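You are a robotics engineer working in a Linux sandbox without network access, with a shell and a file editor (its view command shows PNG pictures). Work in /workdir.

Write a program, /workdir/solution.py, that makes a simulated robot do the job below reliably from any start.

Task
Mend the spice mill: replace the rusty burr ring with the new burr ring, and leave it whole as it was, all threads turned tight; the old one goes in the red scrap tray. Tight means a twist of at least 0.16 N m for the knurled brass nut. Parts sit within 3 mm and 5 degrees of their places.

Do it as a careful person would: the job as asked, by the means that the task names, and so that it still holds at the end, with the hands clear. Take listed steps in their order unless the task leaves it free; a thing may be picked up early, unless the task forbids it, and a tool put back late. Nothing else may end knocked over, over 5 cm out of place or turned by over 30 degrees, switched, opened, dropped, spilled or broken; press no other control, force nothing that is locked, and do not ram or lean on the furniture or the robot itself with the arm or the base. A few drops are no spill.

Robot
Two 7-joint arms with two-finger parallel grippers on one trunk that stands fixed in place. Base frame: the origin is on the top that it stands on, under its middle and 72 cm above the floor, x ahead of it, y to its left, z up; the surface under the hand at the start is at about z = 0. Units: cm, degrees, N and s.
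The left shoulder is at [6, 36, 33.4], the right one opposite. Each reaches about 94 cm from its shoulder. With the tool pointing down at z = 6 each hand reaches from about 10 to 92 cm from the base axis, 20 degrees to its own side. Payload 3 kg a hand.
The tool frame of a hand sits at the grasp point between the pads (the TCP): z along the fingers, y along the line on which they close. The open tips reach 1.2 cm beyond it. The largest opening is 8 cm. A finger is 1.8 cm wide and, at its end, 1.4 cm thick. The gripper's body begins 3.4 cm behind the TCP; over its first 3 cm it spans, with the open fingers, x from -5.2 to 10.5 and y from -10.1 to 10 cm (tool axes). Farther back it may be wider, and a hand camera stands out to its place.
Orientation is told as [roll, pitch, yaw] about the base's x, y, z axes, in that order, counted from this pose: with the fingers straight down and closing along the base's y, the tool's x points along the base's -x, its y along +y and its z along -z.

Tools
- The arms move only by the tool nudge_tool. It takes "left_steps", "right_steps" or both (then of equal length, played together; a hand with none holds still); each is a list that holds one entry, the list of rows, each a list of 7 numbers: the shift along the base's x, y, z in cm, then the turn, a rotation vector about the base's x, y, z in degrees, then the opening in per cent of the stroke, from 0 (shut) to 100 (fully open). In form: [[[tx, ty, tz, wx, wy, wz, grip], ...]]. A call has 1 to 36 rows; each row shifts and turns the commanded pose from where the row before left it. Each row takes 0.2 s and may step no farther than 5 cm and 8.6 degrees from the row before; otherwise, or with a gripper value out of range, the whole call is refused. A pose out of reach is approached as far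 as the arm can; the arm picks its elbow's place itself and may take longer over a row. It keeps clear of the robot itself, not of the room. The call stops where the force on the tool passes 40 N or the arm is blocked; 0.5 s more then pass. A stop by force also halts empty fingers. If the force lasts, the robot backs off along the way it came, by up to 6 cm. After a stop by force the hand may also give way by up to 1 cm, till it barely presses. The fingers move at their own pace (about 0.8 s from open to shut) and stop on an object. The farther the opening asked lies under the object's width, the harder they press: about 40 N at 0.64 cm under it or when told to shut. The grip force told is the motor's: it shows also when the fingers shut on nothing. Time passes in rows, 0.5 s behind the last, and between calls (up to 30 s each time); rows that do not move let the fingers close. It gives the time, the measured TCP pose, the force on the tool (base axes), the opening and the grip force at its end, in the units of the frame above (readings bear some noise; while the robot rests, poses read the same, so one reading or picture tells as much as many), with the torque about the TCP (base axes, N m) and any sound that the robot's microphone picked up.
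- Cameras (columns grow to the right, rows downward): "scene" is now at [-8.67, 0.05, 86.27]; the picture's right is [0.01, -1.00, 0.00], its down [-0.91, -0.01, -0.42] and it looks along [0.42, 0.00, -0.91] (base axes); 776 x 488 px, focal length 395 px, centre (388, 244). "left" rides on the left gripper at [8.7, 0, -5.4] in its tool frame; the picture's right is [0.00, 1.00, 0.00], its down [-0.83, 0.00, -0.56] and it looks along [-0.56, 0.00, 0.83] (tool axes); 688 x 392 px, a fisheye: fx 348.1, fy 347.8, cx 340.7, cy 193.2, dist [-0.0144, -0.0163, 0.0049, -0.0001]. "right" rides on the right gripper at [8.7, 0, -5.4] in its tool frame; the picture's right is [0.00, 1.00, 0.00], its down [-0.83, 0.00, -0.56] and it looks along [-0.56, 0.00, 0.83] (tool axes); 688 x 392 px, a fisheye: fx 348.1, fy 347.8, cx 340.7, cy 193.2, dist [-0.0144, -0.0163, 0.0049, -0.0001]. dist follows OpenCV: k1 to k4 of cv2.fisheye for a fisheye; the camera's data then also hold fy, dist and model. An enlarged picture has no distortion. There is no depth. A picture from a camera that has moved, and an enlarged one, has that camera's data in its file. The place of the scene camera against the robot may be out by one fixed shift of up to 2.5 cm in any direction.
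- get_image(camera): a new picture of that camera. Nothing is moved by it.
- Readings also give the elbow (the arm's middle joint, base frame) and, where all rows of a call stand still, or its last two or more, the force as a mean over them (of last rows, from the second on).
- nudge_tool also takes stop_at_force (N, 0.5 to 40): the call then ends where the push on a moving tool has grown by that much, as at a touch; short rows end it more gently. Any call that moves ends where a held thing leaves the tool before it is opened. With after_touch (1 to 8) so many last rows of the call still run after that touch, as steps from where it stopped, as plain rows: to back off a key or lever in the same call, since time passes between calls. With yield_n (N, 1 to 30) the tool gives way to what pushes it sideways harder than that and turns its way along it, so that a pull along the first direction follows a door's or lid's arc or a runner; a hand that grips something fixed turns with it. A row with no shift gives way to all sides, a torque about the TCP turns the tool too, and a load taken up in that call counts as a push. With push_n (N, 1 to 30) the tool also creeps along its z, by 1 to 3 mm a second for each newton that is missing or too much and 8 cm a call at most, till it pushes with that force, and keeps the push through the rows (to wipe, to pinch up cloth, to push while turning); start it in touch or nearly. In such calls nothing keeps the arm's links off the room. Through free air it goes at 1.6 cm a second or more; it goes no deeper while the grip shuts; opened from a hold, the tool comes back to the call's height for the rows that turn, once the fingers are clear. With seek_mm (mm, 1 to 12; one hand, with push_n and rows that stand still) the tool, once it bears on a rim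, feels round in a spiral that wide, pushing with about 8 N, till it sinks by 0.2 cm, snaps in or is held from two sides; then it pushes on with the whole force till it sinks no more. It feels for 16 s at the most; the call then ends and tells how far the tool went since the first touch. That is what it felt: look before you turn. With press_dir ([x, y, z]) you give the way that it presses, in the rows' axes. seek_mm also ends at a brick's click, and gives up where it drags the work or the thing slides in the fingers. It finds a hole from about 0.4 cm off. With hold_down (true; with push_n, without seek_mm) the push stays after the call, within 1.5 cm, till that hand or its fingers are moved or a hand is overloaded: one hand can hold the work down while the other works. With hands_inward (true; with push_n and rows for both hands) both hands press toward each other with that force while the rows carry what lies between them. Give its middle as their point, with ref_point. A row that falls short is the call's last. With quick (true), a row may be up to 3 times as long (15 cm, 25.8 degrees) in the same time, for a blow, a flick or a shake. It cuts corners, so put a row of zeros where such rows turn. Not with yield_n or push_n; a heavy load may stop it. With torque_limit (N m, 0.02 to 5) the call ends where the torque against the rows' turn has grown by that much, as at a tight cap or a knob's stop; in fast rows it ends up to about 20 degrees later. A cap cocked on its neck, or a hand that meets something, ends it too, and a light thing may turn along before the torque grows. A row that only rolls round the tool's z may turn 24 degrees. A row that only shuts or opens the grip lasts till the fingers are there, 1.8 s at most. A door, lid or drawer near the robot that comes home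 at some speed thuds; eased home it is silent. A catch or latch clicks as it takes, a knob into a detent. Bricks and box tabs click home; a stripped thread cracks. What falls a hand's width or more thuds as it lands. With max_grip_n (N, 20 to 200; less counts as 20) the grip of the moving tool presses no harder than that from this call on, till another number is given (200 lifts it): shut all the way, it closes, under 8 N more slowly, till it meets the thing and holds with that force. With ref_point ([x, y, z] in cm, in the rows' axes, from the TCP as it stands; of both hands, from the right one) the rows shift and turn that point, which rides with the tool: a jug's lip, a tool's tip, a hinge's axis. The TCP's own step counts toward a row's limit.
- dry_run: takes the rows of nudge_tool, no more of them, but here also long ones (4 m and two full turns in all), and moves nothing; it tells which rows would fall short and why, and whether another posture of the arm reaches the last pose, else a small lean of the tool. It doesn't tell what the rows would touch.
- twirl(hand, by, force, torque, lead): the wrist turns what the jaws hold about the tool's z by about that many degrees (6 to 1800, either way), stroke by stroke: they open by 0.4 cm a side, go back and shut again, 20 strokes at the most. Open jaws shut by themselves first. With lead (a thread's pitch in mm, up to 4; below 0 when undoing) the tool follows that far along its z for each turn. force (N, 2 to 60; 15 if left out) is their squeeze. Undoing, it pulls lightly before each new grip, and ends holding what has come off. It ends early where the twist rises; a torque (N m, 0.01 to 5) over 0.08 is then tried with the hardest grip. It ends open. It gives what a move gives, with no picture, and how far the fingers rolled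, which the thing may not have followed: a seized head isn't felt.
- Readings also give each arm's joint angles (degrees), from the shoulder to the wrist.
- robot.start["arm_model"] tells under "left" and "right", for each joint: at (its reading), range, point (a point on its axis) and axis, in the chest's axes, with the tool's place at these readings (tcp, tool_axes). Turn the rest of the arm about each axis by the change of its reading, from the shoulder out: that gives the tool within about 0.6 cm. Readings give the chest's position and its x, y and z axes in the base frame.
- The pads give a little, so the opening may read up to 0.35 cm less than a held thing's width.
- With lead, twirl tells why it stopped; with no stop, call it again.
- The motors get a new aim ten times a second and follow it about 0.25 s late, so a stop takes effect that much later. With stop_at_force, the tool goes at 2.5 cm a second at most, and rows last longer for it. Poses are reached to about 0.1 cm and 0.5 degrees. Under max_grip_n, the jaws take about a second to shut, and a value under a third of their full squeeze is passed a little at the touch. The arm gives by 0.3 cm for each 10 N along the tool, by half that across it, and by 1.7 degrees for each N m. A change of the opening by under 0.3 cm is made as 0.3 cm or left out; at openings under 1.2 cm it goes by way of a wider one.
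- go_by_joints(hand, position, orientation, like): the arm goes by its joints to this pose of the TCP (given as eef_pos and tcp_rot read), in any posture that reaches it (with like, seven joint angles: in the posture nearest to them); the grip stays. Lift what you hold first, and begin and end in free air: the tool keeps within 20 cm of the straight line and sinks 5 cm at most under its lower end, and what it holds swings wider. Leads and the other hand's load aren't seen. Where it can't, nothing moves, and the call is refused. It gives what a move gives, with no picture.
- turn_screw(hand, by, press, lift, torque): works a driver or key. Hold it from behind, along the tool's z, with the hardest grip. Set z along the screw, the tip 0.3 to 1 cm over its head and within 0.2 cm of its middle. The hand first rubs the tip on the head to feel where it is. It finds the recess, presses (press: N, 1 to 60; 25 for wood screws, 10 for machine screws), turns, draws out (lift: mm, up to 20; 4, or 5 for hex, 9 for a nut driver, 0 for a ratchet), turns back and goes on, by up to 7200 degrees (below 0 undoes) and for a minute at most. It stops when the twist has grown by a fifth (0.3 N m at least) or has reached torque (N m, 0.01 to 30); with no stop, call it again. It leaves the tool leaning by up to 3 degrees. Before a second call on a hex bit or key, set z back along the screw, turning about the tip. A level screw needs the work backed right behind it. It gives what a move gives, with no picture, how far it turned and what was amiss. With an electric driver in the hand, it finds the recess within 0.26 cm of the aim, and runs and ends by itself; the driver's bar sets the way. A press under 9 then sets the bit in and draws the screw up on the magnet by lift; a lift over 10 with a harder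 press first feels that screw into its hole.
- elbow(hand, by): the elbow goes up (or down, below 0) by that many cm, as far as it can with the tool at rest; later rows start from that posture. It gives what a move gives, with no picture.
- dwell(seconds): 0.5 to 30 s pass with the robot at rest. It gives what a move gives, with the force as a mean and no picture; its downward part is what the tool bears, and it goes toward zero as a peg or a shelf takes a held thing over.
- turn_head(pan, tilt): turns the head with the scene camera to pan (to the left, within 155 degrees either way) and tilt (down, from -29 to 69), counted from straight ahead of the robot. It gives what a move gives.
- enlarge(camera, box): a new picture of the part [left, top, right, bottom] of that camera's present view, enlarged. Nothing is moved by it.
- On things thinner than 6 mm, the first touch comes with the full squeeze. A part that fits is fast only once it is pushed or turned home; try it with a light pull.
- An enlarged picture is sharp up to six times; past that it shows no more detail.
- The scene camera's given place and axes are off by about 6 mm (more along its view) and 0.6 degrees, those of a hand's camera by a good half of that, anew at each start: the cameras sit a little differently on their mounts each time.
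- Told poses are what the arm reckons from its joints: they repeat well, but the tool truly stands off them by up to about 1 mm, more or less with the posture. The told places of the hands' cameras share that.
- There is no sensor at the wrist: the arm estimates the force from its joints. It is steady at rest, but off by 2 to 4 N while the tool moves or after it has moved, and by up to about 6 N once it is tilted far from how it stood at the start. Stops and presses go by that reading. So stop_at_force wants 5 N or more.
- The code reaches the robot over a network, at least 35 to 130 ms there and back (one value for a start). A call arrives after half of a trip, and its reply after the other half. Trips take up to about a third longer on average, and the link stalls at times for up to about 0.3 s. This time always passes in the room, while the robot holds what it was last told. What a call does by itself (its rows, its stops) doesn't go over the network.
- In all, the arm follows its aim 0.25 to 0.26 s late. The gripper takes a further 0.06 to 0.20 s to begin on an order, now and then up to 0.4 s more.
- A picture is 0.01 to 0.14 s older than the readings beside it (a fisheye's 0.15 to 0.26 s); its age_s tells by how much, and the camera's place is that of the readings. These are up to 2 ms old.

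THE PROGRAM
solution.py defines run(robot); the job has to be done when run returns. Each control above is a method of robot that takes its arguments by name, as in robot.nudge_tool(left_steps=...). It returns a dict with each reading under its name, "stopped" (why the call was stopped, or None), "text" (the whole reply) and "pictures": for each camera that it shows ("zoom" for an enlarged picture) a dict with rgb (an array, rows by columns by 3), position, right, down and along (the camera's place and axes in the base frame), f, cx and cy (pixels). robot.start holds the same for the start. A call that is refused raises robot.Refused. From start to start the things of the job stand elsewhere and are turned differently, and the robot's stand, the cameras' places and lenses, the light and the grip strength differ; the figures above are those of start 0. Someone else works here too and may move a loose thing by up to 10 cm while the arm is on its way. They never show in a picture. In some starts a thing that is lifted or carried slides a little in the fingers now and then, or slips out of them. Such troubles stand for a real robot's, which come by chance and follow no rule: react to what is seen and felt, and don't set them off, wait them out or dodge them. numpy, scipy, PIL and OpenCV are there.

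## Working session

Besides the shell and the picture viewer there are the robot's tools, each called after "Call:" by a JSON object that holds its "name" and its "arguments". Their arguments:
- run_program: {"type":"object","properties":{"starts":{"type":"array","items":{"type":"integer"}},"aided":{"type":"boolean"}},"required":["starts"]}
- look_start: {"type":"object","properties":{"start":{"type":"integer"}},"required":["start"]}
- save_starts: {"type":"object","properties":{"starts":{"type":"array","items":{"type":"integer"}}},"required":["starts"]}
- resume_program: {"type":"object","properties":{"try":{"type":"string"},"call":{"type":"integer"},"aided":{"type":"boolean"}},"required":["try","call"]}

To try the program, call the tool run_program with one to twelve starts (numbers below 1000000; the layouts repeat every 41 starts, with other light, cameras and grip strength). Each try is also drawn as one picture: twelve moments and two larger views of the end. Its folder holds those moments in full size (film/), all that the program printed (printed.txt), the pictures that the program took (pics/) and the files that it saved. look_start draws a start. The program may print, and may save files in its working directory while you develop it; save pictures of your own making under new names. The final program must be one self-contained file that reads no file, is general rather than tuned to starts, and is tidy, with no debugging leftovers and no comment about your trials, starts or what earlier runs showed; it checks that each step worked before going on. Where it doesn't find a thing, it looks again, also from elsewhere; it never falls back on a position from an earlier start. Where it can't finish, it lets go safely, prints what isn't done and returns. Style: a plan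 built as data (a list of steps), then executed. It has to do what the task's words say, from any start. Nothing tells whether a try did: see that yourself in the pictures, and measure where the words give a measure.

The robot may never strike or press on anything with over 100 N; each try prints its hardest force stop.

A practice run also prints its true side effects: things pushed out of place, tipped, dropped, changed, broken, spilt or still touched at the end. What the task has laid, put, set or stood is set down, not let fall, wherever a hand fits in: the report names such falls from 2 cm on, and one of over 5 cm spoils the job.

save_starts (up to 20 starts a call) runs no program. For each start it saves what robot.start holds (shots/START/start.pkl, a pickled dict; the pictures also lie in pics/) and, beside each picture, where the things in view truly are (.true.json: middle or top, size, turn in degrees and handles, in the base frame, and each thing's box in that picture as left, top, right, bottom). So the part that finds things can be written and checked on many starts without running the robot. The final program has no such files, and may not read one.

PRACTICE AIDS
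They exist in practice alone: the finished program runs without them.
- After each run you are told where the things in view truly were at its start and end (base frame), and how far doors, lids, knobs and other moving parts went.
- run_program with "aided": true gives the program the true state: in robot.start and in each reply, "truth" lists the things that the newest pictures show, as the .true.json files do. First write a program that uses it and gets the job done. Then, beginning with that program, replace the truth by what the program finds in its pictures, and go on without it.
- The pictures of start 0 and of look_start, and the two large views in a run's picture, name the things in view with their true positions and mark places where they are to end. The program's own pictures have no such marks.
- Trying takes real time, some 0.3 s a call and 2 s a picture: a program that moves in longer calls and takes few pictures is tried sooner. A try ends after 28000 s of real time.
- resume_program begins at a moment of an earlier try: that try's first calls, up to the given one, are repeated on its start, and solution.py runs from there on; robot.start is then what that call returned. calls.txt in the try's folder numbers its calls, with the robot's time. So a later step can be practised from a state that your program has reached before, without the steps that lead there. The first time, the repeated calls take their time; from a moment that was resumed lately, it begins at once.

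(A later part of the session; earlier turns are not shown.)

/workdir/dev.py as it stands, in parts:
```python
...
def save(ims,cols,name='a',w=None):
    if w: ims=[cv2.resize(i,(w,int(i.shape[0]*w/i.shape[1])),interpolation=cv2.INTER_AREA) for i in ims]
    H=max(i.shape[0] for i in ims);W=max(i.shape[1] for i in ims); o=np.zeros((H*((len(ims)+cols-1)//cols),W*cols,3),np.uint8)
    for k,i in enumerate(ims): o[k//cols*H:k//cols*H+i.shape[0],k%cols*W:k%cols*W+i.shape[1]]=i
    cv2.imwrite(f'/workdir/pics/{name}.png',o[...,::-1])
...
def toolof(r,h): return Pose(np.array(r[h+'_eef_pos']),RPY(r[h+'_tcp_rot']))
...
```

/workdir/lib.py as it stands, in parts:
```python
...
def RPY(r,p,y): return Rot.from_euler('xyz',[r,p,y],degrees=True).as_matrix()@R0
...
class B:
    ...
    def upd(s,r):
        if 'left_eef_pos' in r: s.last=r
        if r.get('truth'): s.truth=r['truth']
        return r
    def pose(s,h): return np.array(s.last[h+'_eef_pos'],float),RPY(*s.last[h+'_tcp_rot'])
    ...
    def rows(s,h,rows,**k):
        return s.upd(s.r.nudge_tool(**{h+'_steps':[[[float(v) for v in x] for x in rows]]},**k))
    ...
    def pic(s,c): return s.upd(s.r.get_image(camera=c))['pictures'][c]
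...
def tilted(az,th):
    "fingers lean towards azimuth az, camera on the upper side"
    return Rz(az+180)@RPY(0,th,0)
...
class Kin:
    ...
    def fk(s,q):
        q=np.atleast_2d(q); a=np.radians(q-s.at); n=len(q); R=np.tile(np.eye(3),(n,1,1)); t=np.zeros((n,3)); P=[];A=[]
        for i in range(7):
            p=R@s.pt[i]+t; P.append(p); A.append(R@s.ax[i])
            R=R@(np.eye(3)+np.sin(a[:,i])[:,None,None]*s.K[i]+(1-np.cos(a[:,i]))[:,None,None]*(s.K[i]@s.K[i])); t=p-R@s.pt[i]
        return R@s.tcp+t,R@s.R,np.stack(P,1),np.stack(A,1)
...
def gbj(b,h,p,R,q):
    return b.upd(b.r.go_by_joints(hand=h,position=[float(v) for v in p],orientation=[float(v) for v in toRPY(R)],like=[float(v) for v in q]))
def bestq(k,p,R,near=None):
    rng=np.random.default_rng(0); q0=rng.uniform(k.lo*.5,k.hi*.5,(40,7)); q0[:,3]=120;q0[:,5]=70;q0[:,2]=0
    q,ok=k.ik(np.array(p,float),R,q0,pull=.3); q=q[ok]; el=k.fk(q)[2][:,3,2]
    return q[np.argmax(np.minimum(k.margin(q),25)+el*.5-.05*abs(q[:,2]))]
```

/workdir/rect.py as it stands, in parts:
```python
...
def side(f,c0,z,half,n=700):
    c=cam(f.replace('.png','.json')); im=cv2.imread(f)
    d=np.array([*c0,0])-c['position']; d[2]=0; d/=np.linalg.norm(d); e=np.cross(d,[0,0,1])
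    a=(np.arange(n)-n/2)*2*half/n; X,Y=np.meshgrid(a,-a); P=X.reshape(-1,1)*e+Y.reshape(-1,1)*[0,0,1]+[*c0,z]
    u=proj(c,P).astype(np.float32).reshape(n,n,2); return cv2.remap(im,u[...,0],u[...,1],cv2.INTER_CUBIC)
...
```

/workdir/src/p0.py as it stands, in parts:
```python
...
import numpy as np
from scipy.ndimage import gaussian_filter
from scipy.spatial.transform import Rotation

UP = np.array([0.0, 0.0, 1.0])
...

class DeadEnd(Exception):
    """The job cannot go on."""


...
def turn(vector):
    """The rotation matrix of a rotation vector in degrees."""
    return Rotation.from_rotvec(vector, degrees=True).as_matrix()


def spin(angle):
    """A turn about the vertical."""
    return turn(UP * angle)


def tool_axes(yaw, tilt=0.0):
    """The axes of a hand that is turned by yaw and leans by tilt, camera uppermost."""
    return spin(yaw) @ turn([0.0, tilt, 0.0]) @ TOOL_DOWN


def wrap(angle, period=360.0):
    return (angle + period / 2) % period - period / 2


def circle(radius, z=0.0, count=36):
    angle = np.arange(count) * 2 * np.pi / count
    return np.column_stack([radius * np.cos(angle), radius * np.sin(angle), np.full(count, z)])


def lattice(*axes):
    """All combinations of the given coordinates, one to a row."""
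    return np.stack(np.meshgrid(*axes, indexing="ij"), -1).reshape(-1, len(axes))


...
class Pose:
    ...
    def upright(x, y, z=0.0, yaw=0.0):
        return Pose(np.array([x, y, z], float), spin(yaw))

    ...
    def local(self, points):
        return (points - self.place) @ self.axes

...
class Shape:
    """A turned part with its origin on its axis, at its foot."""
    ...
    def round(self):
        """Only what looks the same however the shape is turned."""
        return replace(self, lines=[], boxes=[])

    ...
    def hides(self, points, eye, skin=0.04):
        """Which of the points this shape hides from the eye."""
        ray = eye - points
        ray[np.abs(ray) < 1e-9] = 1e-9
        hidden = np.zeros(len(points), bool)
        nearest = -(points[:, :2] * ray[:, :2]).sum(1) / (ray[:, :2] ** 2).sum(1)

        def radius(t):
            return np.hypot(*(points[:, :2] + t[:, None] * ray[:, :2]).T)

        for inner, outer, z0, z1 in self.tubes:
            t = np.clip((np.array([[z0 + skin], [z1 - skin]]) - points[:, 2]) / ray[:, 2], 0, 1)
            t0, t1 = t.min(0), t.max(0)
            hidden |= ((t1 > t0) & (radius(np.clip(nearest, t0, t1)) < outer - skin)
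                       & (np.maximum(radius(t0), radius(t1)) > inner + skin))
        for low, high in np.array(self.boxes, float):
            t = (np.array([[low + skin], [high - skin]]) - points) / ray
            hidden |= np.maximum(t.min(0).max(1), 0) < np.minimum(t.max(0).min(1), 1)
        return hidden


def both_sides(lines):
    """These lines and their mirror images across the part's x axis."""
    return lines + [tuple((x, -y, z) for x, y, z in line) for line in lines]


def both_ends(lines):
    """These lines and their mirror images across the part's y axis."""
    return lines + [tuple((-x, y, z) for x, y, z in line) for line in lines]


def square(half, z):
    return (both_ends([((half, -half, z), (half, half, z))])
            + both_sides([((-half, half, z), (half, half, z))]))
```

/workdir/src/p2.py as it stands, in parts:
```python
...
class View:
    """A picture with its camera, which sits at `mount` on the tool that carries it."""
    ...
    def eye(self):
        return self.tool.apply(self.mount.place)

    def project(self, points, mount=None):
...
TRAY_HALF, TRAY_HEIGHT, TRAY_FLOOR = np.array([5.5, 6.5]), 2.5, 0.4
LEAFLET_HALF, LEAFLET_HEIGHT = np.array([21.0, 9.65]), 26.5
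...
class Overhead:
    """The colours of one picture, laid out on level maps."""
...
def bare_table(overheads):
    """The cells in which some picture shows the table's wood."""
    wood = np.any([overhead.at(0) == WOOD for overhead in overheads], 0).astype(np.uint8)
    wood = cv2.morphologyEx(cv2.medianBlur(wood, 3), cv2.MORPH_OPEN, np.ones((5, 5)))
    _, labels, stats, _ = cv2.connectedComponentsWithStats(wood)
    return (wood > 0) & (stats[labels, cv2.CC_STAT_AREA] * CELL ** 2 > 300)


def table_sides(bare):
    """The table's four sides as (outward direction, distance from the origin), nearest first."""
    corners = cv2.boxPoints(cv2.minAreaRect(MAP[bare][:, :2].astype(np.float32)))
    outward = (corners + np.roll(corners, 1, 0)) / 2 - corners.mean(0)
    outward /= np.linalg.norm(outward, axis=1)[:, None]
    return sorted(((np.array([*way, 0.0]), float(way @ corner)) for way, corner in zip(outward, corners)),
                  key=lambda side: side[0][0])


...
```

```bash
cd /workdir && python - <<'E'
import re
s=open('src/p2.py').read()
s=s.replace("key=lambda side: side[0][0])","key=lambda side: side[1])")
open('src/p2.py','w').write(s)
s=open('src/p0.py').read()
s=s.replace("from scipy.ndimage import gaussian_filter\n","from scipy.ndimage import gaussian_filter\nfrom scipy.sparse.csgraph import dijkstra\n")
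s=s.replace('''        return hidden


def both_sides''','''        return hidden

    def distance(self, points):
        """How far each point lies from the shape's bulk, holes filled."""
        gaps = [np.hypot(np.maximum(np.hypot(points[..., 0], points[..., 1]) - outer, 0),
                         points[..., 2] - np.clip(points[..., 2], z0, z1)) for _, outer, z0, z1 in self.tubes]
        gaps += [np.linalg.norm(points - np.clip(points, low, high), axis=-1) for low, high in self.boxes]
        return np.min(gaps, 0)

    def cloud(self):
        """Points spread over the shape's bulk."""
        return np.vstack([circle(outer, z, 8) for _, outer, *levels in self.tubes for z in levels]
                         + [lattice(*[np.linspace(a, b, 2 + int((b - a) / 3)) for a, b in zip(*box)])
                            for box in self.boxes])


def both_sides''')
s=s.replace('''class DeadEnd(Exception):
    """The job cannot go on."""
''','''class OutOfReach(Setback):
    """The hand has no clear way there."""
''')
open('src/p0.py','w').write(s)
E
cat > src/p3.py <<'E'

# ------------------------------------------------------- the arms in the room

LIFT = 10.0     # a hand comes straight down on its goal from this far above it
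HAND = Shape(boxes=[((-1, -4.4, -3.4), (1, 4.4, 1.0)), ((-2.2, -10.2, -9), (2.2, 10.2, -3.4)),
                    ((-5.2, -1.6, -8), (-2.2, 1.6, -4.5)), ((4.5, -2.2, -8), (10.5, 2.2, -3.4))])
ORIGIN = Pose(np.zeros(3))
TABLE = Shape(boxes=[((-300, -300, -5), (300, 300, 0))]), ORIGIN
WALL = Shape(boxes=[((0, -300, 0), (50, 300, 200))])
ARM_BASE = Shape(tubes=[(0, 7.5, 0, 41)], boxes=[((-16, -9.5, 0), (7.5, 9.5, 3)), ((-15, -8, 0), (0, 8, 14))])
MAST = [(Shape(tubes=[(0, 4.7, 0, 5), (0, 2.5, 0, 9)], boxes=[((-9, -2.8, 7), (8, 2.8, 11.5))]), ORIGIN),
        (Shape(boxes=[((-11, -2.2, 8), (-2, 2.2, 78)), ((-13, -7, 78), (-3, 7, 92))]), ORIGIN)]
TRAY = Shape(boxes=[((*-TRAY_HALF, 0), (*TRAY_HALF, TRAY_HEIGHT))])
LEAFLET = Shape(boxes=[((-LEAFLET_HALF[0] - 1, -depth - 1, 0), (LEAFLET_HALF[0] + 1, depth + 1, top))
                       for depth, top in zip(np.linspace(1, 0.2, 5) * LEAFLET_HALF[1],
                                             np.linspace(0.2, 1, 5) * LEAFLET_HEIGHT)])


def clearance(room, points, radii=0.0):
    """For each set of points: its least distance from the (shape, pose) pairs of the room."""
    return (np.min([shape.distance(pose.local(points)) for shape, pose in room], 0) - radii).min(-1)


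def crowding(gap, comfortable, least):
    """A cost that grows as a gap narrows and is endless below its least."""
    return np.where(gap < least, np.inf, 4 * np.clip(1 - gap / comfortable, 0, 1) ** 2)


class Arm:
    """The kinematics of one arm, for many postures at once, and its ways through a room."""

    RADII = np.array([7.0, 7.0, 7.0, 7.0, 7.0, 7.0, 7.0, 6.5, 6.0, 6.0, 6.0, 6.0, 6.0, 5.0, 5.0])
    INBOARD = 4     # so many of the balls ride next to the arm's own base

    def __init__(self, start, side):
        model, chest = start["arm_model"][side], np.array(start["chest position"])
        self.told, (self.low, self.high) = np.array(model["at"]), np.transpose(model["range"])
        self.pivots = model["point"] + chest
        self.axes = model["axis"] / np.linalg.norm(model["axis"], axis=1)[:, None]
        self.tcp = Pose(model["tcp"] + chest, np.transpose(model["tool_axes"]))
        self.base = ARM_BASE, Pose(self.pivots[0] * [1, 1, 0])

    def bearing(self, place):
        """The first joint's angle that faces a place."""
        x, y = np.moveaxis(place[..., :2] - self.pivots[0, :2], -1, 0)
        return np.degrees(np.arctan2(y, x)) * self.axes[0, 2]

    def forward(self, joints):
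        """The TCP's places and axes, and each joint's pivots and axes."""
        rotation, shift = np.tile(np.eye(3), (len(joints), 1, 1)), np.zeros((len(joints), 3))
        pivots, axes = [], []
        for pivot, axis, angles in zip(self.pivots, self.axes, (joints - self.told).T):
            pivots.append(rotation @ pivot + shift)
            axes.append(rotation @ axis)
            rotation = rotation @ turn(angles[:, None] * axis)
            shift = pivots[-1] - rotation @ pivot
        return rotation @ self.tcp.place + shift, rotation @ self.tcp.axes, np.stack(pivots, 1), np.stack(axes, 1)

    def tool(self, joints):
        return Pose(*(rows[0] for rows in self.forward(joints[None])[:2]))

    def solve(self, places, axes, joints, rounds=45, centring=0.3):
        """The postures next to the given ones that reach the poses, and the ease with which they do."""
        middle, half = (self.high + self.low) / 2, (self.high - self.low) / 2
        for left in range(rounds, 0, -1):
            tcp, tcp_axes, pivots, hinges = self.forward(joints)
            miss = np.hstack([(places - tcp) / 30, Rotation.from_matrix(axes @ tcp_axes.mT).as_rotvec()])[..., None]
            slopes = np.concatenate([np.cross(hinges, tcp[:, None] - pivots) / 30, hinges], 2).mT
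            drift = -centring * (left > 8) * ((joints - middle) / half)[..., None] ** 5
            step = (drift + slopes.mT @ np.linalg.solve(slopes @ slopes.mT + 1e-3 * np.eye(6), miss - slopes @ drift))[..., 0]
            step *= 0.4 / np.maximum(np.abs(step).max(1, keepdims=True), 0.4)
            joints = np.clip(joints + np.degrees(step), self.low + 1, self.high - 1)
        return joints, np.linalg.svd(slopes, compute_uv=False)[:, -1] * (np.abs(miss).max((1, 2)) < 2e-3)

    def balls(self, joints):
        """The middles of the balls that enclose the arm."""
        _, _, pivots, axes = self.forward(joints)
        shoulder, _, upper, elbow, wrist, _, flange = np.moveaxis(pivots, 1, 0)
        _, across_shoulder, _, across_elbow, forearm, across_wrist, roll = np.moveaxis(axes, 1, 0)
        along = forearm * ((elbow - wrist) * forearm).sum(1, keepdims=True)
        head = flange + roll * ((wrist - flange) * roll).sum(1, keepdims=True)
        return np.stack([shoulder + 6 * across_shoulder, shoulder - 6 * across_shoulder,
                         0.6 * shoulder + 0.4 * upper, 0.25 * shoulder + 0.75 * upper,
                         elbow + 4.5 * across_elbow, elbow - 4.5 * across_elbow, wrist + 0.85 * along,
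                         wrist + 0.6 * along, wrist + 0.3 * along + 5 * across_wrist,
                         wrist + 0.3 * along - 5 * across_wrist, wrist + 5 * across_wrist,
                         wrist - 5 * across_wrist, head, (head + flange) / 2, flange], 1)

    def obstacle(self, joints):
        """This arm as something that the other one keeps clear of."""
        boxes = [(middle - 0.85 * r, middle + 0.85 * r) for middle, r in zip(self.balls(joints[None])[0], self.RADII)]
        return [self.base, (Shape(boxes=boxes), ORIGIN), (HAND, self.tool(joints))]

    def link_clearance(self, joints, room):
        balls = self.balls(joints)
        return np.minimum(clearance(room, balls, self.RADII),
                          clearance([self.base], balls[:, self.INBOARD:], self.RADII[self.INBOARD:]))

    def landings(self, goals, room, near, bulk):
        """For each goal of the TCP: the cost of coming down on it, and the best posture above it.

        The arm keeps clear of `room` and `near`; the hand, whose points are `bulk`, of `room` only.
        """
        places, axes = np.array([goal.place for goal in goals]), np.array([goal.axes for goal in goals])
        points = places[:, None] + bulk @ axes.mT
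        costs = crowding(np.min([clearance([*room, self.base], points + UP * z) for z in (0, LIFT / 2, LIFT)], 0), 4, 0.7)
        postures, free = np.zeros((len(goals), 7)), np.flatnonzero(np.isfinite(costs))
        if not len(free):
            return costs, postures
        seeds = lattice([0], [0], [-50, 0, 50], [120], [0], [70], [-150, -45, 60])
        which = np.repeat(free, len(seeds))
        joints = np.tile(seeds, (len(free), 1)).astype(float)
        joints[:, 0] = self.bearing(places[which]) - 0.5 * joints[:, 2]
        low = self.solve(places[which], axes[which], joints)
        high = self.solve(places[which] + UP * LIFT, axes[which], low[0], 12, 0)
        total = 0
        for joints, ease in (low, high):
            margin = np.minimum(joints - self.low, self.high - joints).min(1)
            total = total + (crowding(self.link_clearance(joints, room + near), 8, 1.5) + crowding(margin, 35, 7)
                             + crowding(ease, 0.3, 0.08) + (joints[:, 2] / 70) ** 2 + (joints[:, 4] / 150) ** 2) / 2
        best = np.argmin(total.reshape(len(free), -1), 1) + len(seeds) * np.arange(len(free))
        costs[free] += total[best]
        postures[free] = high[0][best]
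        return costs, postures

    def passable(self, start, end, room, bulk):
        """Whether the joints may go straight from one posture to the other."""
        joints = np.linspace(start, end, 4 + int(np.abs(end - start).max() / 4))
        places, axes, _, _ = self.forward(joints)
        gap = np.minimum(self.link_clearance(joints, room),
                         clearance([*room, self.base], places[:, None] + bulk @ axes.mT))
        gone = np.concatenate([[0], np.cumsum(np.linalg.norm(np.diff(places, axis=0), axis=1))])
        needed = np.minimum(4, np.minimum(gap[0] + 0.1 * gone, gap[-1] + 0.1 * (gone[-1] - gone)))
        return bool((gap >= 0.7 * needed - 0.1).all())

    def route(self, start, end, room, bulk):
        """The postures by way of which the arm gets from start to end without touching anything."""
        ends = np.array([start, end] * 3)
        places, axes, _, _ = self.forward(ends)
        lifted, _ = self.solve(places + np.repeat([6, 14, 24], 2)[:, None] * UP, axes, ends, 15, 0)
        bearings = [*self.bearing(places[:2]), (start[0] + end[0]) / 2]
        high = np.vstack([lattice(bearings, [lean], [0], [bend], [0], [90], [start[6], end[6]])
                          for lean, bend in ((-35, 125), (-10, 95), (10, 70))])
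        strays = lifted[4:].mean(0) + np.random.default_rng(0).normal(0, 30, (25, 7))
        nodes = np.vstack([start, end, np.clip(np.vstack([lifted, high, strays]), self.low + 8, self.high - 8)])
        lengths = np.linalg.norm((nodes[:, None] - nodes) * [1, 1, 1, 1, 0.5, 0.5, 0.3], axis=2) + 20
        cleared = set()
        while True:
            _, before = dijkstra(lengths, indices=0, return_predecessors=True)
            if before[1] < 0:
                raise OutOfReach("the arm has no clear way")
            path = [1]
            while path[0]:
                path.insert(0, before[path[0]])
            for a, b in zip(path, path[1:]):
                if (a, b) not in cleared and not self.passable(nodes[a], nodes[b], room, bulk):
                    lengths[a, b] = np.inf
                    break
                cleared.add((a, b))
            else:
                return nodes[path[1:]]
E
cat > t17.py <<'E'
exec(open('dev.py').read())
def world(s):
    d=pickle.load(open(f'shots/{s}/start.pkl','rb')); T={}
    for c in ['scene','left','right']:
        for t in json.load(open(f'shots/{s}/pics/000_{c}.true.json'))['things']: T.setdefault(t['name'],t)
    return d,T
def P(t,z=0): return Pose.upright(*t.get('centre',t.get('top'))[:2],z,t['yaw'])
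if __name__=='__main__':
  for s in range(40):
    d,T=world(s); t0=time.time()
    if 'new burr ring' not in T or 'scrap' not in T: print(s,'missing'); continue
    sides=table_sides(bare_table([Overhead(View(d['pictures']['scene']))]))
    walls=[(WALL,Pose(w*(x+(8 if abs(w@sides[0][0])<.5 else 0)),spin(np.degrees(np.arctan2(w[1],w[0]))))) for w,x in sides[1:]]
    A={h:Arm(d,h) for h in('left','right')}; rest={h:np.array([A[h].bearing(np.array(d[h+'_eef_pos'])),-20,0,75,0,147,0.]) for h in A}
    M,N,Y=P(T['green spice mill']),P(T['new burr ring']),P(T['scrap']); th={'mill':(MILL,M),'ring':(RING,N),'tray':(TRAY,Y)}
    line=f'{s:2d}'
    for h,o in(('left','right'),('right','left')):
        room=walls+MAST+[(LEAFLET,P(T['leaflet']))]+A[o].obstacle(rest[o]); H=HAND.cloud()
        def L(n,pose,z,yaws,tilt): return A[h].landings([pose@Pose(UP*z,tool_axes(y,tilt)) for y in yaws],room+[v for k,v in th.items() if k!=n],[TABLE,th[n]],H)[0]
        dl=[90+a+b for a in(0,180) for b in(-37.5,-22.5,-7.5,7.5,22.5,37.5)]; al=range(0,360,30)
        seat=L('mill',M,11.5,dl,45); seat2=np.minimum(seat,np.roll(seat,6))
        line+=' | %s nut %.1f crank %.1f seat %.1f new %.1f/%.1f tray %.1f/%.1f'%(h[0],L('mill',M,14.3,al,0).min(),L('mill',M,16,[-15,0,15],0).min(),seat.min(),(L('ring',N,2.5,dl,45)+seat2).min(),L('ring',N,2.2,al,0).min(),L('tray',Y,2.9,al,45).min(),L('tray',Y,2.6,al,0).min())
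    print(line,'%.1fs'%(time.time()-t0))
E
python t17.py
```

```text
 0 | l nut inf crank inf seat 1.4 new 2.5/0.3 tray 1.3/0.3 | r nut 1.1 crank 0.6 seat 1.3 new 2.2/inf tray 0.9/4.5 0.7s
 1 | l nut inf crank inf seat 1.4 new inf/inf tray 1.0/0.6 | r nut 1.1 crank 0.6 seat 1.3 new inf/inf tray 2.2/inf 0.5s
 2 | l nut 1.3 crank 1.6 seat 1.3 new 2.8/0.7 tray 1.3/inf | r nut inf crank inf seat 2.6 new 4.5/inf tray 1.2/2.9 0.7s
 3 | l nut 1.1 crank 0.6 seat 1.2 new 2.4/1.5 tray inf/inf | r nut 4.7 crank inf seat 1.3 new 4.1/2.3 tray 1.3/0.6 0.6s
 4 | l nut 1.3 crank 0.8 seat 1.5 new 3.0/inf tray inf/inf | r nut inf crank inf seat 1.4 new 3.7/0.5 tray 0.9/0.5 0.7s
 5 | l nut inf crank inf seat 1.8 new inf/inf tray 1.0/0.3 | r nut 1.4 crank 1.9 seat 1.2 new inf/inf tray 1.1/inf 0.6s
 6 | l nut 1.1 crank 0.8 seat 1.2 new 2.3/0.3 tray 1.6/inf | r nut 3.1 crank 2.5 seat 1.2 new 2.0/inf tray 1.0/0.3 0.6s
 7 | l nut 1.2 crank 0.7 seat 1.3 new 3.8/inf tray 1.8/inf | r nut 2.5 crank 2.0 seat 2.0 new 6.1/inf tray 1.0/1.4 0.7s
 8 | l nut 1.2 crank 0.7 seat 1.4 new inf/inf tray inf/inf | r nut 4.6 crank 3.8 seat 1.2 new inf/inf tray 1.9/inf 0.6s
 9 | l nut inf crank inf seat 1.6 new 3.8/inf tray 1.0/0.6 | r nut 1.1 crank 3.2 seat 2.2 new 3.9/1.2 tray 1.0/inf 0.7s
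10 | l nut 1.1 crank 0.6 seat 1.2 new inf/1.6 tray inf/inf | r nut 4.6 crank 3.7 seat 1.2 new 5.0/inf tray 1.2/inf 0.7s
11 | l nut 3.4 crank 2.7 seat 1.2 new inf/inf tray 1.1/1.1 | r nut 1.4 crank 5.5 seat 1.2 new 4.4/1.6 tray 2.5/inf 0.6s
12 | l nut 1.1 crank 0.6 seat 1.2 new 3.0/0.9 tray inf/inf | r nut inf crank inf seat 1.2 new 2.2/0.5 tray 1.3/1.7 0.7s
13 | l nut 1.1 crank 0.6 seat 1.2 new 3.1/2.5 tray 1.0/0.3 | r nut inf crank inf seat 1.5 new 6.6/inf tray 1.2/0.9 0.7s
14 | l nut 2.8 crank 2.2 seat 1.8 new inf/inf tray 1.2/0.9 | r nut 1.1 crank 1.4 seat 1.4 new inf/inf tray 4.5/inf 0.6s
15 | l nut 1.3 crank 0.7 seat 1.2 new 5.8/inf tray 1.2/0.3 | r nut inf crank inf seat inf new inf/inf tray 1.3/4.3 0.6s
16 | l nut 1.1 crank 0.6 seat 2.1 new inf/1.8 tray inf/inf | r nut inf crank inf seat inf new inf/inf tray 1.9/3.3 0.7s
17 | l nut 1.1 crank 0.6 seat 1.2 new inf/inf tray inf/inf | r nut inf crank inf seat 1.2 new 2.7/inf tray 1.3/0.7 0.7s
18 | l nut 1.1 crank 0.6 seat 1.4 new 2.9/0.6 tray 1.8/inf | r nut 2.1 crank 1.4 seat 2.5 new 6.0/inf tray 0.9/0.8 0.7s
19 | l nut 1.2 crank 0.7 seat 1.3 new inf/inf tray inf/inf | r nut 4.7 crank inf seat 1.3 new inf/inf tray 0.9/inf 0.6s
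20 | l nut inf crank inf seat 2.0 new 3.1/0.3 tray 1.3/0.3 | r nut 1.6 crank 1.5 seat 1.2 new 1.8/inf tray 1.6/inf 0.7s
21 | l nut 1.1 crank 0.6 seat 1.2 new 2.4/inf tray 1.6/inf | r nut 2.2 crank 1.6 seat 1.2 new 3.9/inf tray 0.9/0.4 0.6s
22 | l nut 1.2 crank 0.7 seat 1.4 new inf/4.5 tray inf/inf | r nut 4.7 crank inf seat 1.4 new inf/inf tray 0.9/2.0 0.6s
23 | l nut 1.1 crank 0.6 seat 1.3 new inf/1.1 tray 1.2/0.4 | r nut 3.6 crank 2.8 seat 1.2 new 5.5/inf tray 0.9/1.9 0.7s
24 | l nut 2.0 crank 1.5 seat 1.5 new 2.1/0.3 tray 1.2/inf | r nut 4.0 crank 3.6 seat 1.2 new 1.8/inf tray 1.2/0.7 0.7s
25 | l nut 2.5 crank inf seat 1.4 new 4.8/0.4 tray 1.3/inf | r nut inf crank inf seat inf new inf/inf tray 1.2/0.5 0.5s
26 | l nut 1.3 crank 0.9 seat 1.7 new 3.5/0.5 tray inf/inf | r nut 3.1 crank 2.5 seat 3.9 new inf/inf tray 1.0/0.8 0.7s
27 | l nut 1.7 crank 1.4 seat 1.2 new inf/1.0 tray inf/inf | r nut inf crank inf seat 2.9 new inf/3.5 tray 1.7/inf 0.6s
28 | l nut 1.9 crank 2.0 seat 1.3 new 3.7/0.7 tray inf/inf | r nut inf crank inf seat 3.2 new 6.1/3.8 tray 1.2/0.5 0.7s
29 | l nut 1.1 crank 0.6 seat 1.2 new 3.0/inf tray inf/inf | r nut inf crank inf seat 1.2 new 4.0/inf tray 1.6/2.6 0.6s
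30 | l nut 2.6 crank inf seat 1.9 new 4.0/1.3 tray inf/inf | r nut inf crank inf seat 2.7 new 5.3/0.9 tray 1.0/0.3 0.6s
31 | l nut 1.1 crank 0.6 seat 1.2 new 4.2/0.9 tray inf/inf | r nut inf crank inf seat 1.3 new 2.9/inf tray 1.5/2.9 0.7s
32 | l nut 1.1 crank 0.6 seat 1.3 new 2.4/0.3 tray inf/inf | r nut inf crank inf seat 1.5 new inf/inf tray 1.7/1.3 0.7s
33 | l nut 1.1 crank 0.6 seat 1.2 new inf/3.2 tray inf/inf | r nut inf crank inf seat 1.5 new inf/inf tray 1.2/inf 0.7s
34 | l nut 1.4 crank 1.0 seat 1.5 new 2.2/1.5 tray inf/inf | r nut inf crank inf seat 1.2 new 2.1/inf tray 0.9/2.0 0.7s
35 | l nut 1.4 crank 0.8 seat 1.3 new 4.7/3.1 tray inf/inf | r nut inf crank inf seat 2.1 new 4.5/inf tray 1.4/1.2 0.7s
36 | l nut 1.8 crank 2.1 seat 1.6 new inf/1.3 tray inf/inf | r nut inf crank inf seat inf new inf/2.2 tray 1.2/2.1 0.6s
37 | l nut 1.4 crank 0.8 seat 1.3 new inf/inf tray inf/inf | r nut inf crank inf seat 1.8 new inf/inf tray 0.9/2.0 0.6s
38 | l nut inf crank inf seat 1.5 new 4.4/2.3 tray 1.0/0.3 | r nut 1.1 crank 0.6 seat 1.2 new 3.5/0.6 tray 1.1/inf 0.7s
39 | l nut 1.2 crank 0.6 seat 1.2 new 2.2/0.4 tray 1.3/inf | r nut inf crank inf seat 2.9 new inf/0.9 tray 1.2/0.9 0.6s
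```

```bash
cd /workdir && cat > t18.py <<'E'
exec(open('t17.py').read().split("if __name__")[0])
d,T=world(0); a=Arm(d,'right'); rng=np.random.default_rng(0)
for z,tilt,yaws in ((2.2,0,[0]),(14.3,0,[0]),(2.5,45,[0,45,90,135,180])):
 for r in (14,18,22,26,30):
  for yaw in yaws:
    n=600; q=rng.uniform(a.low,a.high,(n,7))*.7; q[:,3]=130
    p=np.tile([6+r,-36,z],(n,1)).astype(float); R=np.tile(tool_axes(yaw,tilt),(n,1,1))
    q,e=a.solve(p,R,q,80); m=np.minimum(q-a.low,a.high-q)[:,:6].min(1); c=a.link_clearance(q,[TABLE])
    cost=crowding(c,8,1.5)+crowding(m,35,5)+crowding(e,.3,.05)+(q[:,2]/70)**2+(q[:,4]/150)**2
    i=np.argmin(cost); print(z,r,yaw,'cost %.1f'%cost[i],q[i].round(),'m %.0f c %.1f e %.2f'%(m[i],c[i],e[i]), 'reach',(e>0).sum()) if np.isfinite(cost[i]) else print(z,r,yaw,'none',(e>0).sum(), c[e>0].max() if (e>0).any() else '')
E
python t18.py
```

```text
2.2 14 0 none 11 0.48175325873067365
2.2 18 0 cost 5.7 [  42.   16.  -17.  169.  129.    6. -104.] m 5 c 4.5 e 0.13 reach 113
2.2 22 0 cost 4.9 [ 32.  16. -10. 165. 115.   3. -93.] m 9 c 6.1 e 0.10 reach 297
2.2 26 0 cost 3.9 [ 78.  28. -52. 165.  98.  22. -69.] m 9 c 5.7 e 0.20 reach 500
2.2 30 0 cost 2.6 [ 83.  37. -59. 160.  93.  31. -63.] m 14 c 7.2 e 0.26 reach 487
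14.3 14 0 none 0 
14.3 18 0 none 9 3.7950350673025017
14.3 22 0 none 2 8.481010034884061
14.3 26 0 none 1 12.481008490457121
14.3 30 0 cost 5.0 [-64. -71.  83. 167.  79.  73. -50.] m 7 c 4.5 e 0.44 reach 423
2.5 14 0 cost 3.5 [ -0.  14.   0. 168.  -0.  43.   0.] m 6 c 4.6 e 0.54 reach 460
2.5 14 45 cost 4.0 [-21.  17.  31. 169. -44.  48.  12.] m 5 c 4.6 e 0.29 reach 453
2.5 14 90 none 13 3.1750026983960424
2.5 14 135 none 13 -6.0
2.5 14 180 none 0 
2.5 18 0 cost 2.4 [ -0.  16.   0. 162.  -0.  47.   0.] m 12 c 4.6 e 0.57 reach 474
2.5 18 45 cost 2.9 [ -2.  16.  14. 164. -36.  48.   4.] m 10 c 4.6 e 0.40 reach 481
2.5 18 90 none 337 3.3653306904678857
2.5 18 135 none 33 -0.62622248490141
2.5 18 180 none 0 
2.5 22 0 cost 1.6 [  1.  19.  -1. 155.   0.  51.  -0.] m 19 c 4.6 e 0.56 reach 472
2.5 22 45 cost 2.0 [  2.  18.   9. 158. -34.  50.  -0.] m 16 c 4.6 e 0.47 reach 477
2.5 22 90 cost 3.3 [ 13.  15.   8. 166. -71.  47.   2.] m 8 c 4.6 e 0.35 reach 441
2.5 22 135 cost 9.2 [ -80.  -39.  122.  168. -123.   16.   37.] m 6 c 2.1 e 0.20 reach 78
2.5 22 180 none 0 
2.5 26 0 cost 1.0 [ -0.  22.   0. 148.  -0.  55.   0.] m 26 c 4.6 e 0.54 reach 471
2.5 26 45 cost 1.3 [  6.  20.   5. 152. -32.  53.  -4.] m 22 c 4.6 e 0.51 reach 473
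2.5 26 90 cost 2.5 [ 13.  17.   5. 161. -70.  47.  -3.] m 13 c 4.6 e 0.38 reach 451
2.5 26 135 cost 4.4 [  49.   16.  -28.  169. -120.   40.    9.] m 5 c 4.6 e 0.30 reach 202
2.5 26 180 none 0 
2.5 30 0 cost 0.7 [ -0.  25.   0. 141.  -0.  59.   0.] m 33 c 4.6 e 0.53 reach 472
2.5 30 45 cost 0.9 [  9.  23.   2. 145. -30.  55.  -7.] m 29 c 4.6 e 0.52 reach 466
2.5 30 90 cost 1.8 [ 13.  19.   3. 155. -69.  48.  -7.] m 19 c 4.6 e 0.41 reach 443
2.5 30 135 cost 3.5 [  33.   16.  -17.  164. -121.   41.    3.] m 10 c 4.6 e 0.33 reach 287
2.5 30 180 none 0 
```

```bash
cd /workdir && python - <<'E'
s=open('src/p3.py').read()
s=s.replace('''            joints = np.clip(joints + np.degrees(step), self.low + 1, self.high - 1)
''','''            joints = joints + np.degrees(step)
            joints[:, :6] = np.clip(joints[:, :6], self.low[:6] + 1, self.high[:6] - 1)
            joints[:, 6] = middle[6] + wrap(joints[:, 6] - middle[6])
''')
s=s.replace('''        seeds = lattice([0], [0], [-50, 0, 50], [120], [0], [70], [-150, -45, 60])
        which = np.repeat(free, len(seeds))
        joints = np.tile(seeds, (len(free), 1)).astype(float)
        joints[:, 0] = self.bearing(places[which]) - 0.5 * joints[:, 2]
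''','''        seeds = lattice([0.0], [15], [-55, -25, 0, 25, 55], [125], [-90, 0, 90], [55], [-45])
        which = np.repeat(free, len(seeds))
        joints = np.tile(seeds, (len(free), 1))
        joints[:, 0] = self.bearing(places[which]) - joints[:, 2]
''')
open('src/p3.py','w').write(s)
s=open('t17.py').read()
s=s.replace("line+=' | %s nut %.1f crank %.1f seat %.1f new %.1f/%.1f tray %.1f/%.1f'","line+=' | %s %.1f %.1f %.1f new %.1f/%.1f/%.1f/%.1f tray %.1f/%.1f'").replace("L('ring',N,2.2,al,0).min(),","L('ring',N,2.2,al,0).min(),L('ring',N,2.35,al,22).min(),L('ring',N,2.5,al,45).min(),")
open('t17.py','w').write(s)
E
python t17.py
```

```text
 0 | l inf inf 1.4 new 2.5/0.3/0.7/1.0 tray 1.3/0.3 | r 1.1 0.6 1.3 new 2.2/inf/2.4/0.9 tray 1.0/4.4 1.2s
 1 | l inf inf 1.4 new inf/inf/inf/inf tray 1.0/0.6 | r 1.1 0.6 1.3 new inf/inf/inf/inf tray 2.2/inf 0.7s
 2 | l 1.3 1.6 1.3 new 2.8/0.7/0.4/1.5 tray 1.2/inf | r inf inf 2.6 new 4.4/inf/3.2/1.7 tray 1.2/2.9 1.2s
 3 | l 1.1 0.6 1.2 new 2.4/1.6/1.4/1.5 tray inf/inf | r 4.7 inf 1.3 new 4.0/2.3/0.9/2.8 tray 1.3/0.6 0.9s
 4 | l 1.3 0.8 1.4 new 3.0/inf/1.1/1.9 tray inf/inf | r inf inf 1.4 new 3.7/0.5/0.4/1.4 tray 0.9/0.5 1.1s
 5 | l inf inf 1.8 new inf/inf/inf/inf tray 1.0/0.3 | r 1.4 1.9 1.2 new inf/inf/inf/inf tray 1.1/inf 0.7s
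 6 | l 1.1 0.8 1.2 new 2.3/0.3/0.4/1.0 tray 1.6/inf | r 3.1 2.5 1.2 new 2.0/inf/1.9/1.1 tray 1.0/0.3 1.0s
 7 | l 1.2 0.6 1.2 new 3.7/inf/1.5/1.9 tray 2.0/inf | r 2.5 1.9 2.0 new 6.1/inf/inf/2.7 tray 1.0/1.4 1.0s
 8 | l 1.2 0.7 1.4 new inf/inf/inf/3.3 tray inf/inf | r 4.6 3.8 1.2 new inf/inf/inf/inf tray 1.9/inf 0.8s
 9 | l inf inf 1.6 new 3.8/inf/inf/1.3 tray 1.0/0.6 | r 1.1 2.1 2.1 new 3.8/1.2/0.6/0.7 tray 1.0/inf 1.2s
10 | l 1.1 0.6 1.2 new inf/1.5/1.4/1.2 tray inf/inf | r 4.6 3.7 1.2 new 5.0/inf/4.6/1.8 tray 1.2/inf 1.4s
11 | l 3.4 2.7 1.2 new inf/inf/inf/3.8 tray 1.1/1.1 | r 1.4 2.8 1.2 new 4.4/1.5/1.5/1.1 tray 2.4/inf 1.1s
12 | l 1.1 0.6 1.2 new 3.0/0.9/0.7/inf tray inf/inf | r inf inf 1.2 new 2.2/0.5/0.5/0.7 tray 1.3/1.7 1.4s
13 | l 1.1 0.6 1.2 new 3.1/2.5/0.5/1.5 tray 1.0/0.3 | r inf inf 1.5 new 6.6/inf/4.7/2.2 tray 1.2/0.9 1.3s
14 | l 2.8 2.2 1.8 new inf/inf/inf/5.2 tray 1.2/0.9 | r 1.1 1.4 1.4 new inf/inf/3.3/2.1 tray 4.5/inf 1.1s
15 | l 1.3 0.7 1.2 new 5.8/inf/inf/1.6 tray 1.2/0.3 | r inf inf 3.6 new inf/inf/inf/inf tray 1.2/4.3 1.0s
16 | l 1.1 0.6 2.1 new inf/1.6/inf/inf tray inf/inf | r inf inf inf new inf/inf/inf/2.1 tray 1.7/3.3 1.4s
17 | l 1.1 0.6 1.2 new inf/inf/inf/inf tray inf/inf | r inf inf 1.2 new 2.7/inf/2.0/1.0 tray 1.3/0.7 1.3s
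18 | l 1.1 0.6 1.4 new 2.9/0.6/0.5/1.3 tray inf/inf | r 2.1 1.4 2.5 new 5.9/inf/3.0/2.8 tray 0.9/0.8 1.2s
19 | l 1.2 0.7 1.3 new inf/inf/inf/inf tray inf/inf | r 4.7 inf 1.3 new inf/inf/inf/6.4 tray 0.9/inf 1.1s
20 | l inf inf 2.0 new 3.1/0.3/0.4/0.6 tray 1.3/0.3 | r 1.6 1.5 1.2 new 1.8/4.2/1.0/0.5 tray 1.6/inf 1.4s
21 | l 1.1 0.6 1.2 new 2.4/inf/2.2/1.4 tray 1.5/inf | r 2.2 1.6 1.2 new 3.9/inf/inf/3.2 tray 0.9/0.4 1.3s
22 | l 1.2 0.7 1.4 new inf/4.5/inf/inf tray inf/inf | r 4.7 3.9 1.4 new inf/inf/inf/inf tray 0.9/2.0 1.1s
23 | l 1.1 0.6 1.3 new inf/1.1/1.5/inf tray 1.2/0.4 | r 3.6 2.9 1.2 new 5.5/inf/inf/4.2 tray 0.9/1.9 1.5s
24 | l 2.0 1.5 1.5 new 2.1/0.3/0.4/0.6 tray 1.2/inf | r 4.0 3.5 1.2 new 1.8/inf/1.3/0.6 tray 1.2/0.7 1.5s
25 | l 2.5 inf 1.4 new 4.8/0.4/1.4/1.0 tray 1.3/inf | r inf inf inf new inf/inf/3.3/0.7 tray 1.2/0.5 1.0s
26 | l 1.3 0.7 1.7 new 3.5/0.5/0.8/1.3 tray inf/inf | r 3.1 2.5 3.9 new 5.5/inf/2.0/0.8 tray 1.0/0.8 1.3s
27 | l 1.7 1.4 1.2 new inf/1.0/2.5/inf tray inf/inf | r inf inf 2.9 new inf/3.6/4.9/inf tray 1.7/inf 1.1s
28 | l 1.8 1.8 1.3 new 3.7/0.7/0.7/3.0 tray inf/inf | r inf inf 3.3 new 6.1/3.8/1.2/1.3 tray 1.2/0.5 1.5s
29 | l 1.1 0.6 1.2 new 3.0/inf/2.3/1.8 tray inf/inf | r inf inf 1.2 new 4.0/inf/inf/3.0 tray 1.6/2.6 1.1s
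30 | l 2.6 inf 1.8 new 4.0/0.7/0.8/0.9 tray inf/inf | r inf inf 2.7 new 5.4/0.9/2.3/1.8 tray 1.0/0.3 1.1s
31 | l 1.1 0.6 1.2 new 4.2/0.9/1.9/4.2 tray inf/inf | r inf inf 1.2 new 2.8/inf/2.9/1.8 tray 1.5/2.9 1.5s
32 | l 1.1 0.6 1.3 new 2.4/0.3/1.1/1.0 tray inf/inf | r inf inf 1.4 new inf/inf/2.7/1.2 tray 1.6/1.3 1.3s
33 | l 1.1 0.6 1.2 new inf/2.9/1.6/inf tray inf/inf | r inf inf 1.5 new inf/inf/inf/inf tray 1.2/inf 1.3s
34 | l 1.4 0.9 1.4 new 2.1/1.5/0.5/0.6 tray inf/inf | r inf inf 1.2 new 2.1/inf/1.7/0.6 tray 0.9/2.0 1.5s
35 | l 1.4 0.8 1.3 new 4.7/3.1/0.8/2.1 tray inf/inf | r inf inf 2.1 new 4.5/inf/3.9/1.7 tray 1.5/1.2 1.6s
36 | l 1.8 2.1 1.6 new inf/1.4/1.8/inf tray inf/inf | r inf inf 3.9 new 7.3/2.2/2.8/1.6 tray 1.2/2.1 1.1s
37 | l 1.4 0.8 1.3 new inf/inf/inf/2.5 tray inf/inf | r inf inf 1.8 new inf/inf/inf/inf tray 0.9/2.0 1.0s
38 | l inf inf 1.5 new 4.4/2.2/1.3/2.6 tray 1.0/0.3 | r 1.1 0.6 1.2 new 3.5/0.4/0.5/2.4 tray 1.1/inf 1.5s
39 | l 1.2 0.6 1.2 new 2.2/0.4/0.4/1.0 tray 1.3/inf | r inf inf 2.9 new inf/0.9/0.9/1.6 tray 1.2/0.9 1.4s
```

```bash
cd /workdir && cat > t19.py <<'E'
exec(open('dev.py').read())
ims=[]
for s in (42,46,0):
    d=pickle.load(open(f'runs/017_start{s}/survey.pkl','rb'))
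    V=[View(d['pics']['scene'])]+[View(d['pics'][h],toolof(d['last'],h)) for h in ('left','right')]
    for v in V:
        u=v.project(np.array([0,0,8.])); h=70; x0,y0=np.clip(u-h,0,v.size-2*h).astype(int)
        im=cv2.resize((255*(v.rgb[y0:y0+2*h,x0:x0+2*h]/255.)**.6).astype(np.uint8),None,fx=3.5,fy=3.5,interpolation=cv2.INTER_CUBIC)
        for sh,p in MAST[:1]:
            for q in v.project(sh.cloud()): cv2.circle(im,tuple(((q-[x0,y0]+.5)*3.5).astype(int).tolist()),2,(0,255,255),-1)
        ims.append(im)
save(ims,3)
E
python t19.py; ls runs/013_start1/film runs/013_start1/pics runs/014_start5/film runs/014_start5/pics
```

```text
runs/013_start1/film:
00_0s.png
01_0s.png
02_5s.png
03_5s.png
04_5s.png
05_5s.png
06_5s.png
07_7s.png
08_7s.png
09_7s.png
10_8s.png
11_8s.png

runs/013_start1/pics:
000_left.json
000_left.png
000_right.json
000_right.png
000_scene.json
000_scene.png
004_scene.json
004_scene.png
006_scene.json
006_scene.png

runs/014_start5/film:
00_0s.png
01_0s.png
02_6s.png
03_6s.png
04_6s.png
05_6s.png
06_6s.png
07_6s.png
08_6s.png
09_6s.png
10_6s.png
11_6s.png

runs/014_start5/pics:
000_left.json
000_left.png
000_right.json
000_right.png
000_scene.json
000_scene.png
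004_scene.json
004_scene.png
005_left.json
005_left.png
006_right.json
006_right.png
```

View /workdir/pics/a.png

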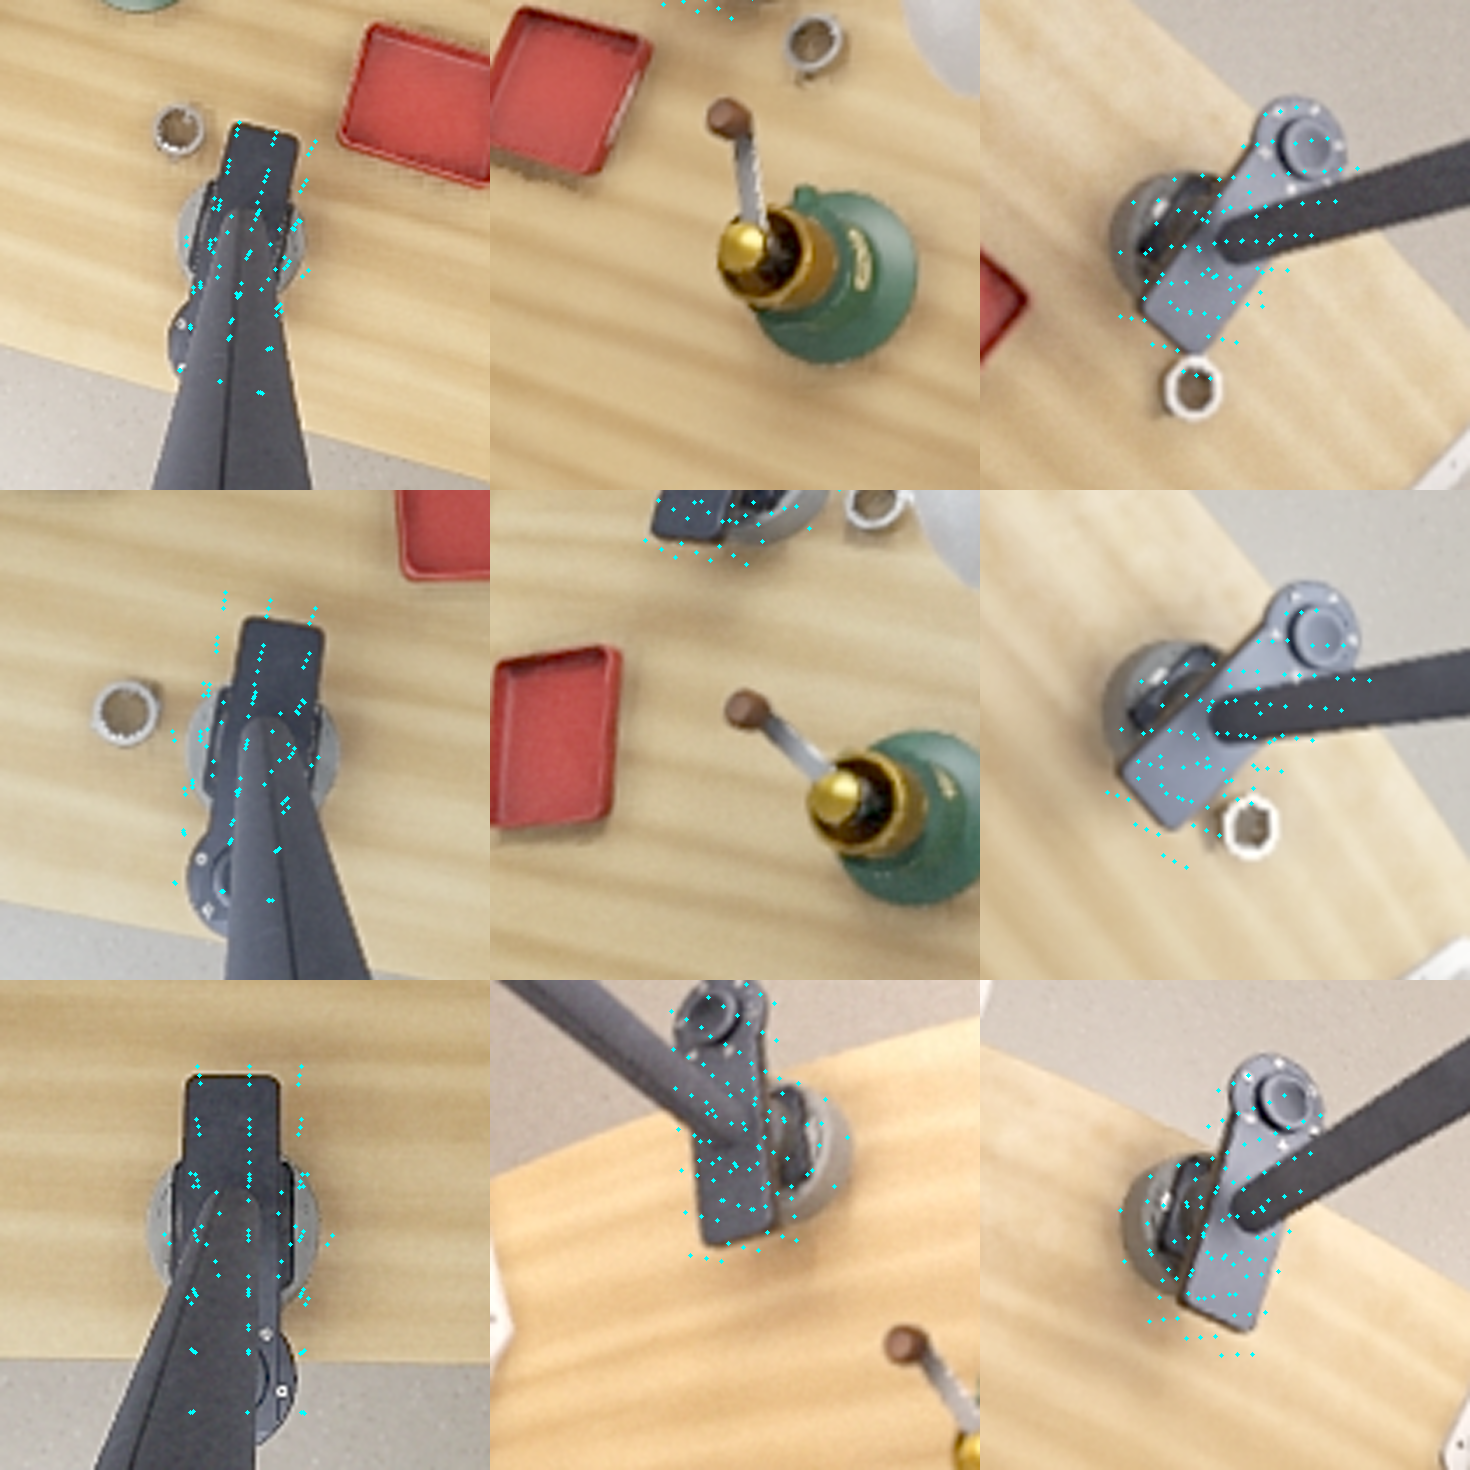

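```bash
cd /workdir && cat > body.py <<'E'

def run(robot):
    b=B(robot); out=[]
    K={h:Kin(robot.start,h) for h in ('left','right')}
    def snap(c):
        b.upd(robot.dwell(seconds=.5)); out.append((c,b.pic(c),{k:v for k,v in b.last.items() if k not in('pictures','truth')}))
    k=K['left']; q=np.array([0,-20,0,75,0,147,0.]); p,R,_,_=k.fk(q); gbj(b,'left',p[0],R[0],q)
    h='right'; k=K[h]
    for p,R in (([22,-4,20],tilted(180,0)),([20,-8,24],tilted(150,-15)),([24,-2,14],tilted(10,-25)),([12,-12,26],tilted(-50,0))):
        q=bestq(k,p,R)
        try: gbj(b,h,p,R,q); snap(h)
        except Exception as e: print(e)
    p,R=[42,-22,30],RPY(0,0,0); gbj(b,h,p,R,bestq(k,p,R)); snap('scene')
    h='left'; k=K[h]; p,R=[42,14,36],tilted(-90,100)
    p,R=[40,8,38],tilted(90,-45)
    gbj(b,h,p,R,bestq(k,p,R)); snap(h)
    p,R=[42,-22,30],RPY(0,0,90); gbj(b,'right',p,R,bestq(K['right'],p,R)); snap(h); snap('right')
    pickle.dump((robot.start,out),open('looks.pkl','wb'))
E
cat lib.py body.py > solution.py; python - <<'E'
exec(open('/workdir/lib.py').read())
for p,R in (([22,-4,20],tilted(180,0)),([20,-8,24],tilted(150,-15)),([24,-2,14],tilted(10,-25)),([12,-12,26],tilted(-50,0)),([40,8,38],tilted(90,-45))):
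    print(p,(p+R@[8.7,0,-5.4]).round(),(R@[-.564,0,.8257]).round(2),(R[:,2]).round(2))
E
```

```text
[22, -4, 20] [13. -4. 25.] [ 0.56 -0.   -0.83] [ 0.  0. -1.]
[20, -8, 24] [12. -3. 27.] [ 0.66 -0.38 -0.65] [ 0.22 -0.13 -0.97]
[24, -2, 14] [34. -0. 15.] [-0.85 -0.15 -0.51] [-0.42 -0.07 -0.91]
[12, -12, 26] [ 18. -19.  31.] [-0.36  0.43 -0.83] [ 0.  0. -1.]
[40, 8, 38] [40. 18. 36.] [-0.   -0.98 -0.19] [-0.   -0.71 -0.71]
```

```bash
cd /workdir && sed -i 's/for p,R in .*$/for p,R in (([20,-2,22],tilted(0,-15)),([24,-2,14],tilted(10,-30)),([17,-7,26],tilted(-40,-10)),([21,-6,13],tilted(-30,-35))):/' body.py && cat lib.py body.py > solution.py && cat body.py | sed -n 8,12p
```

```text
    h='right'; k=K[h]
    for p,R in (([20,-2,22],tilted(0,-15)),([24,-2,14],tilted(10,-30)),([17,-7,26],tilted(-40,-10)),([21,-6,13],tilted(-30,-35))):
        q=bestq(k,p,R)
        try: gbj(b,h,p,R,q); snap(h)
        except Exception as e: print(e)
```

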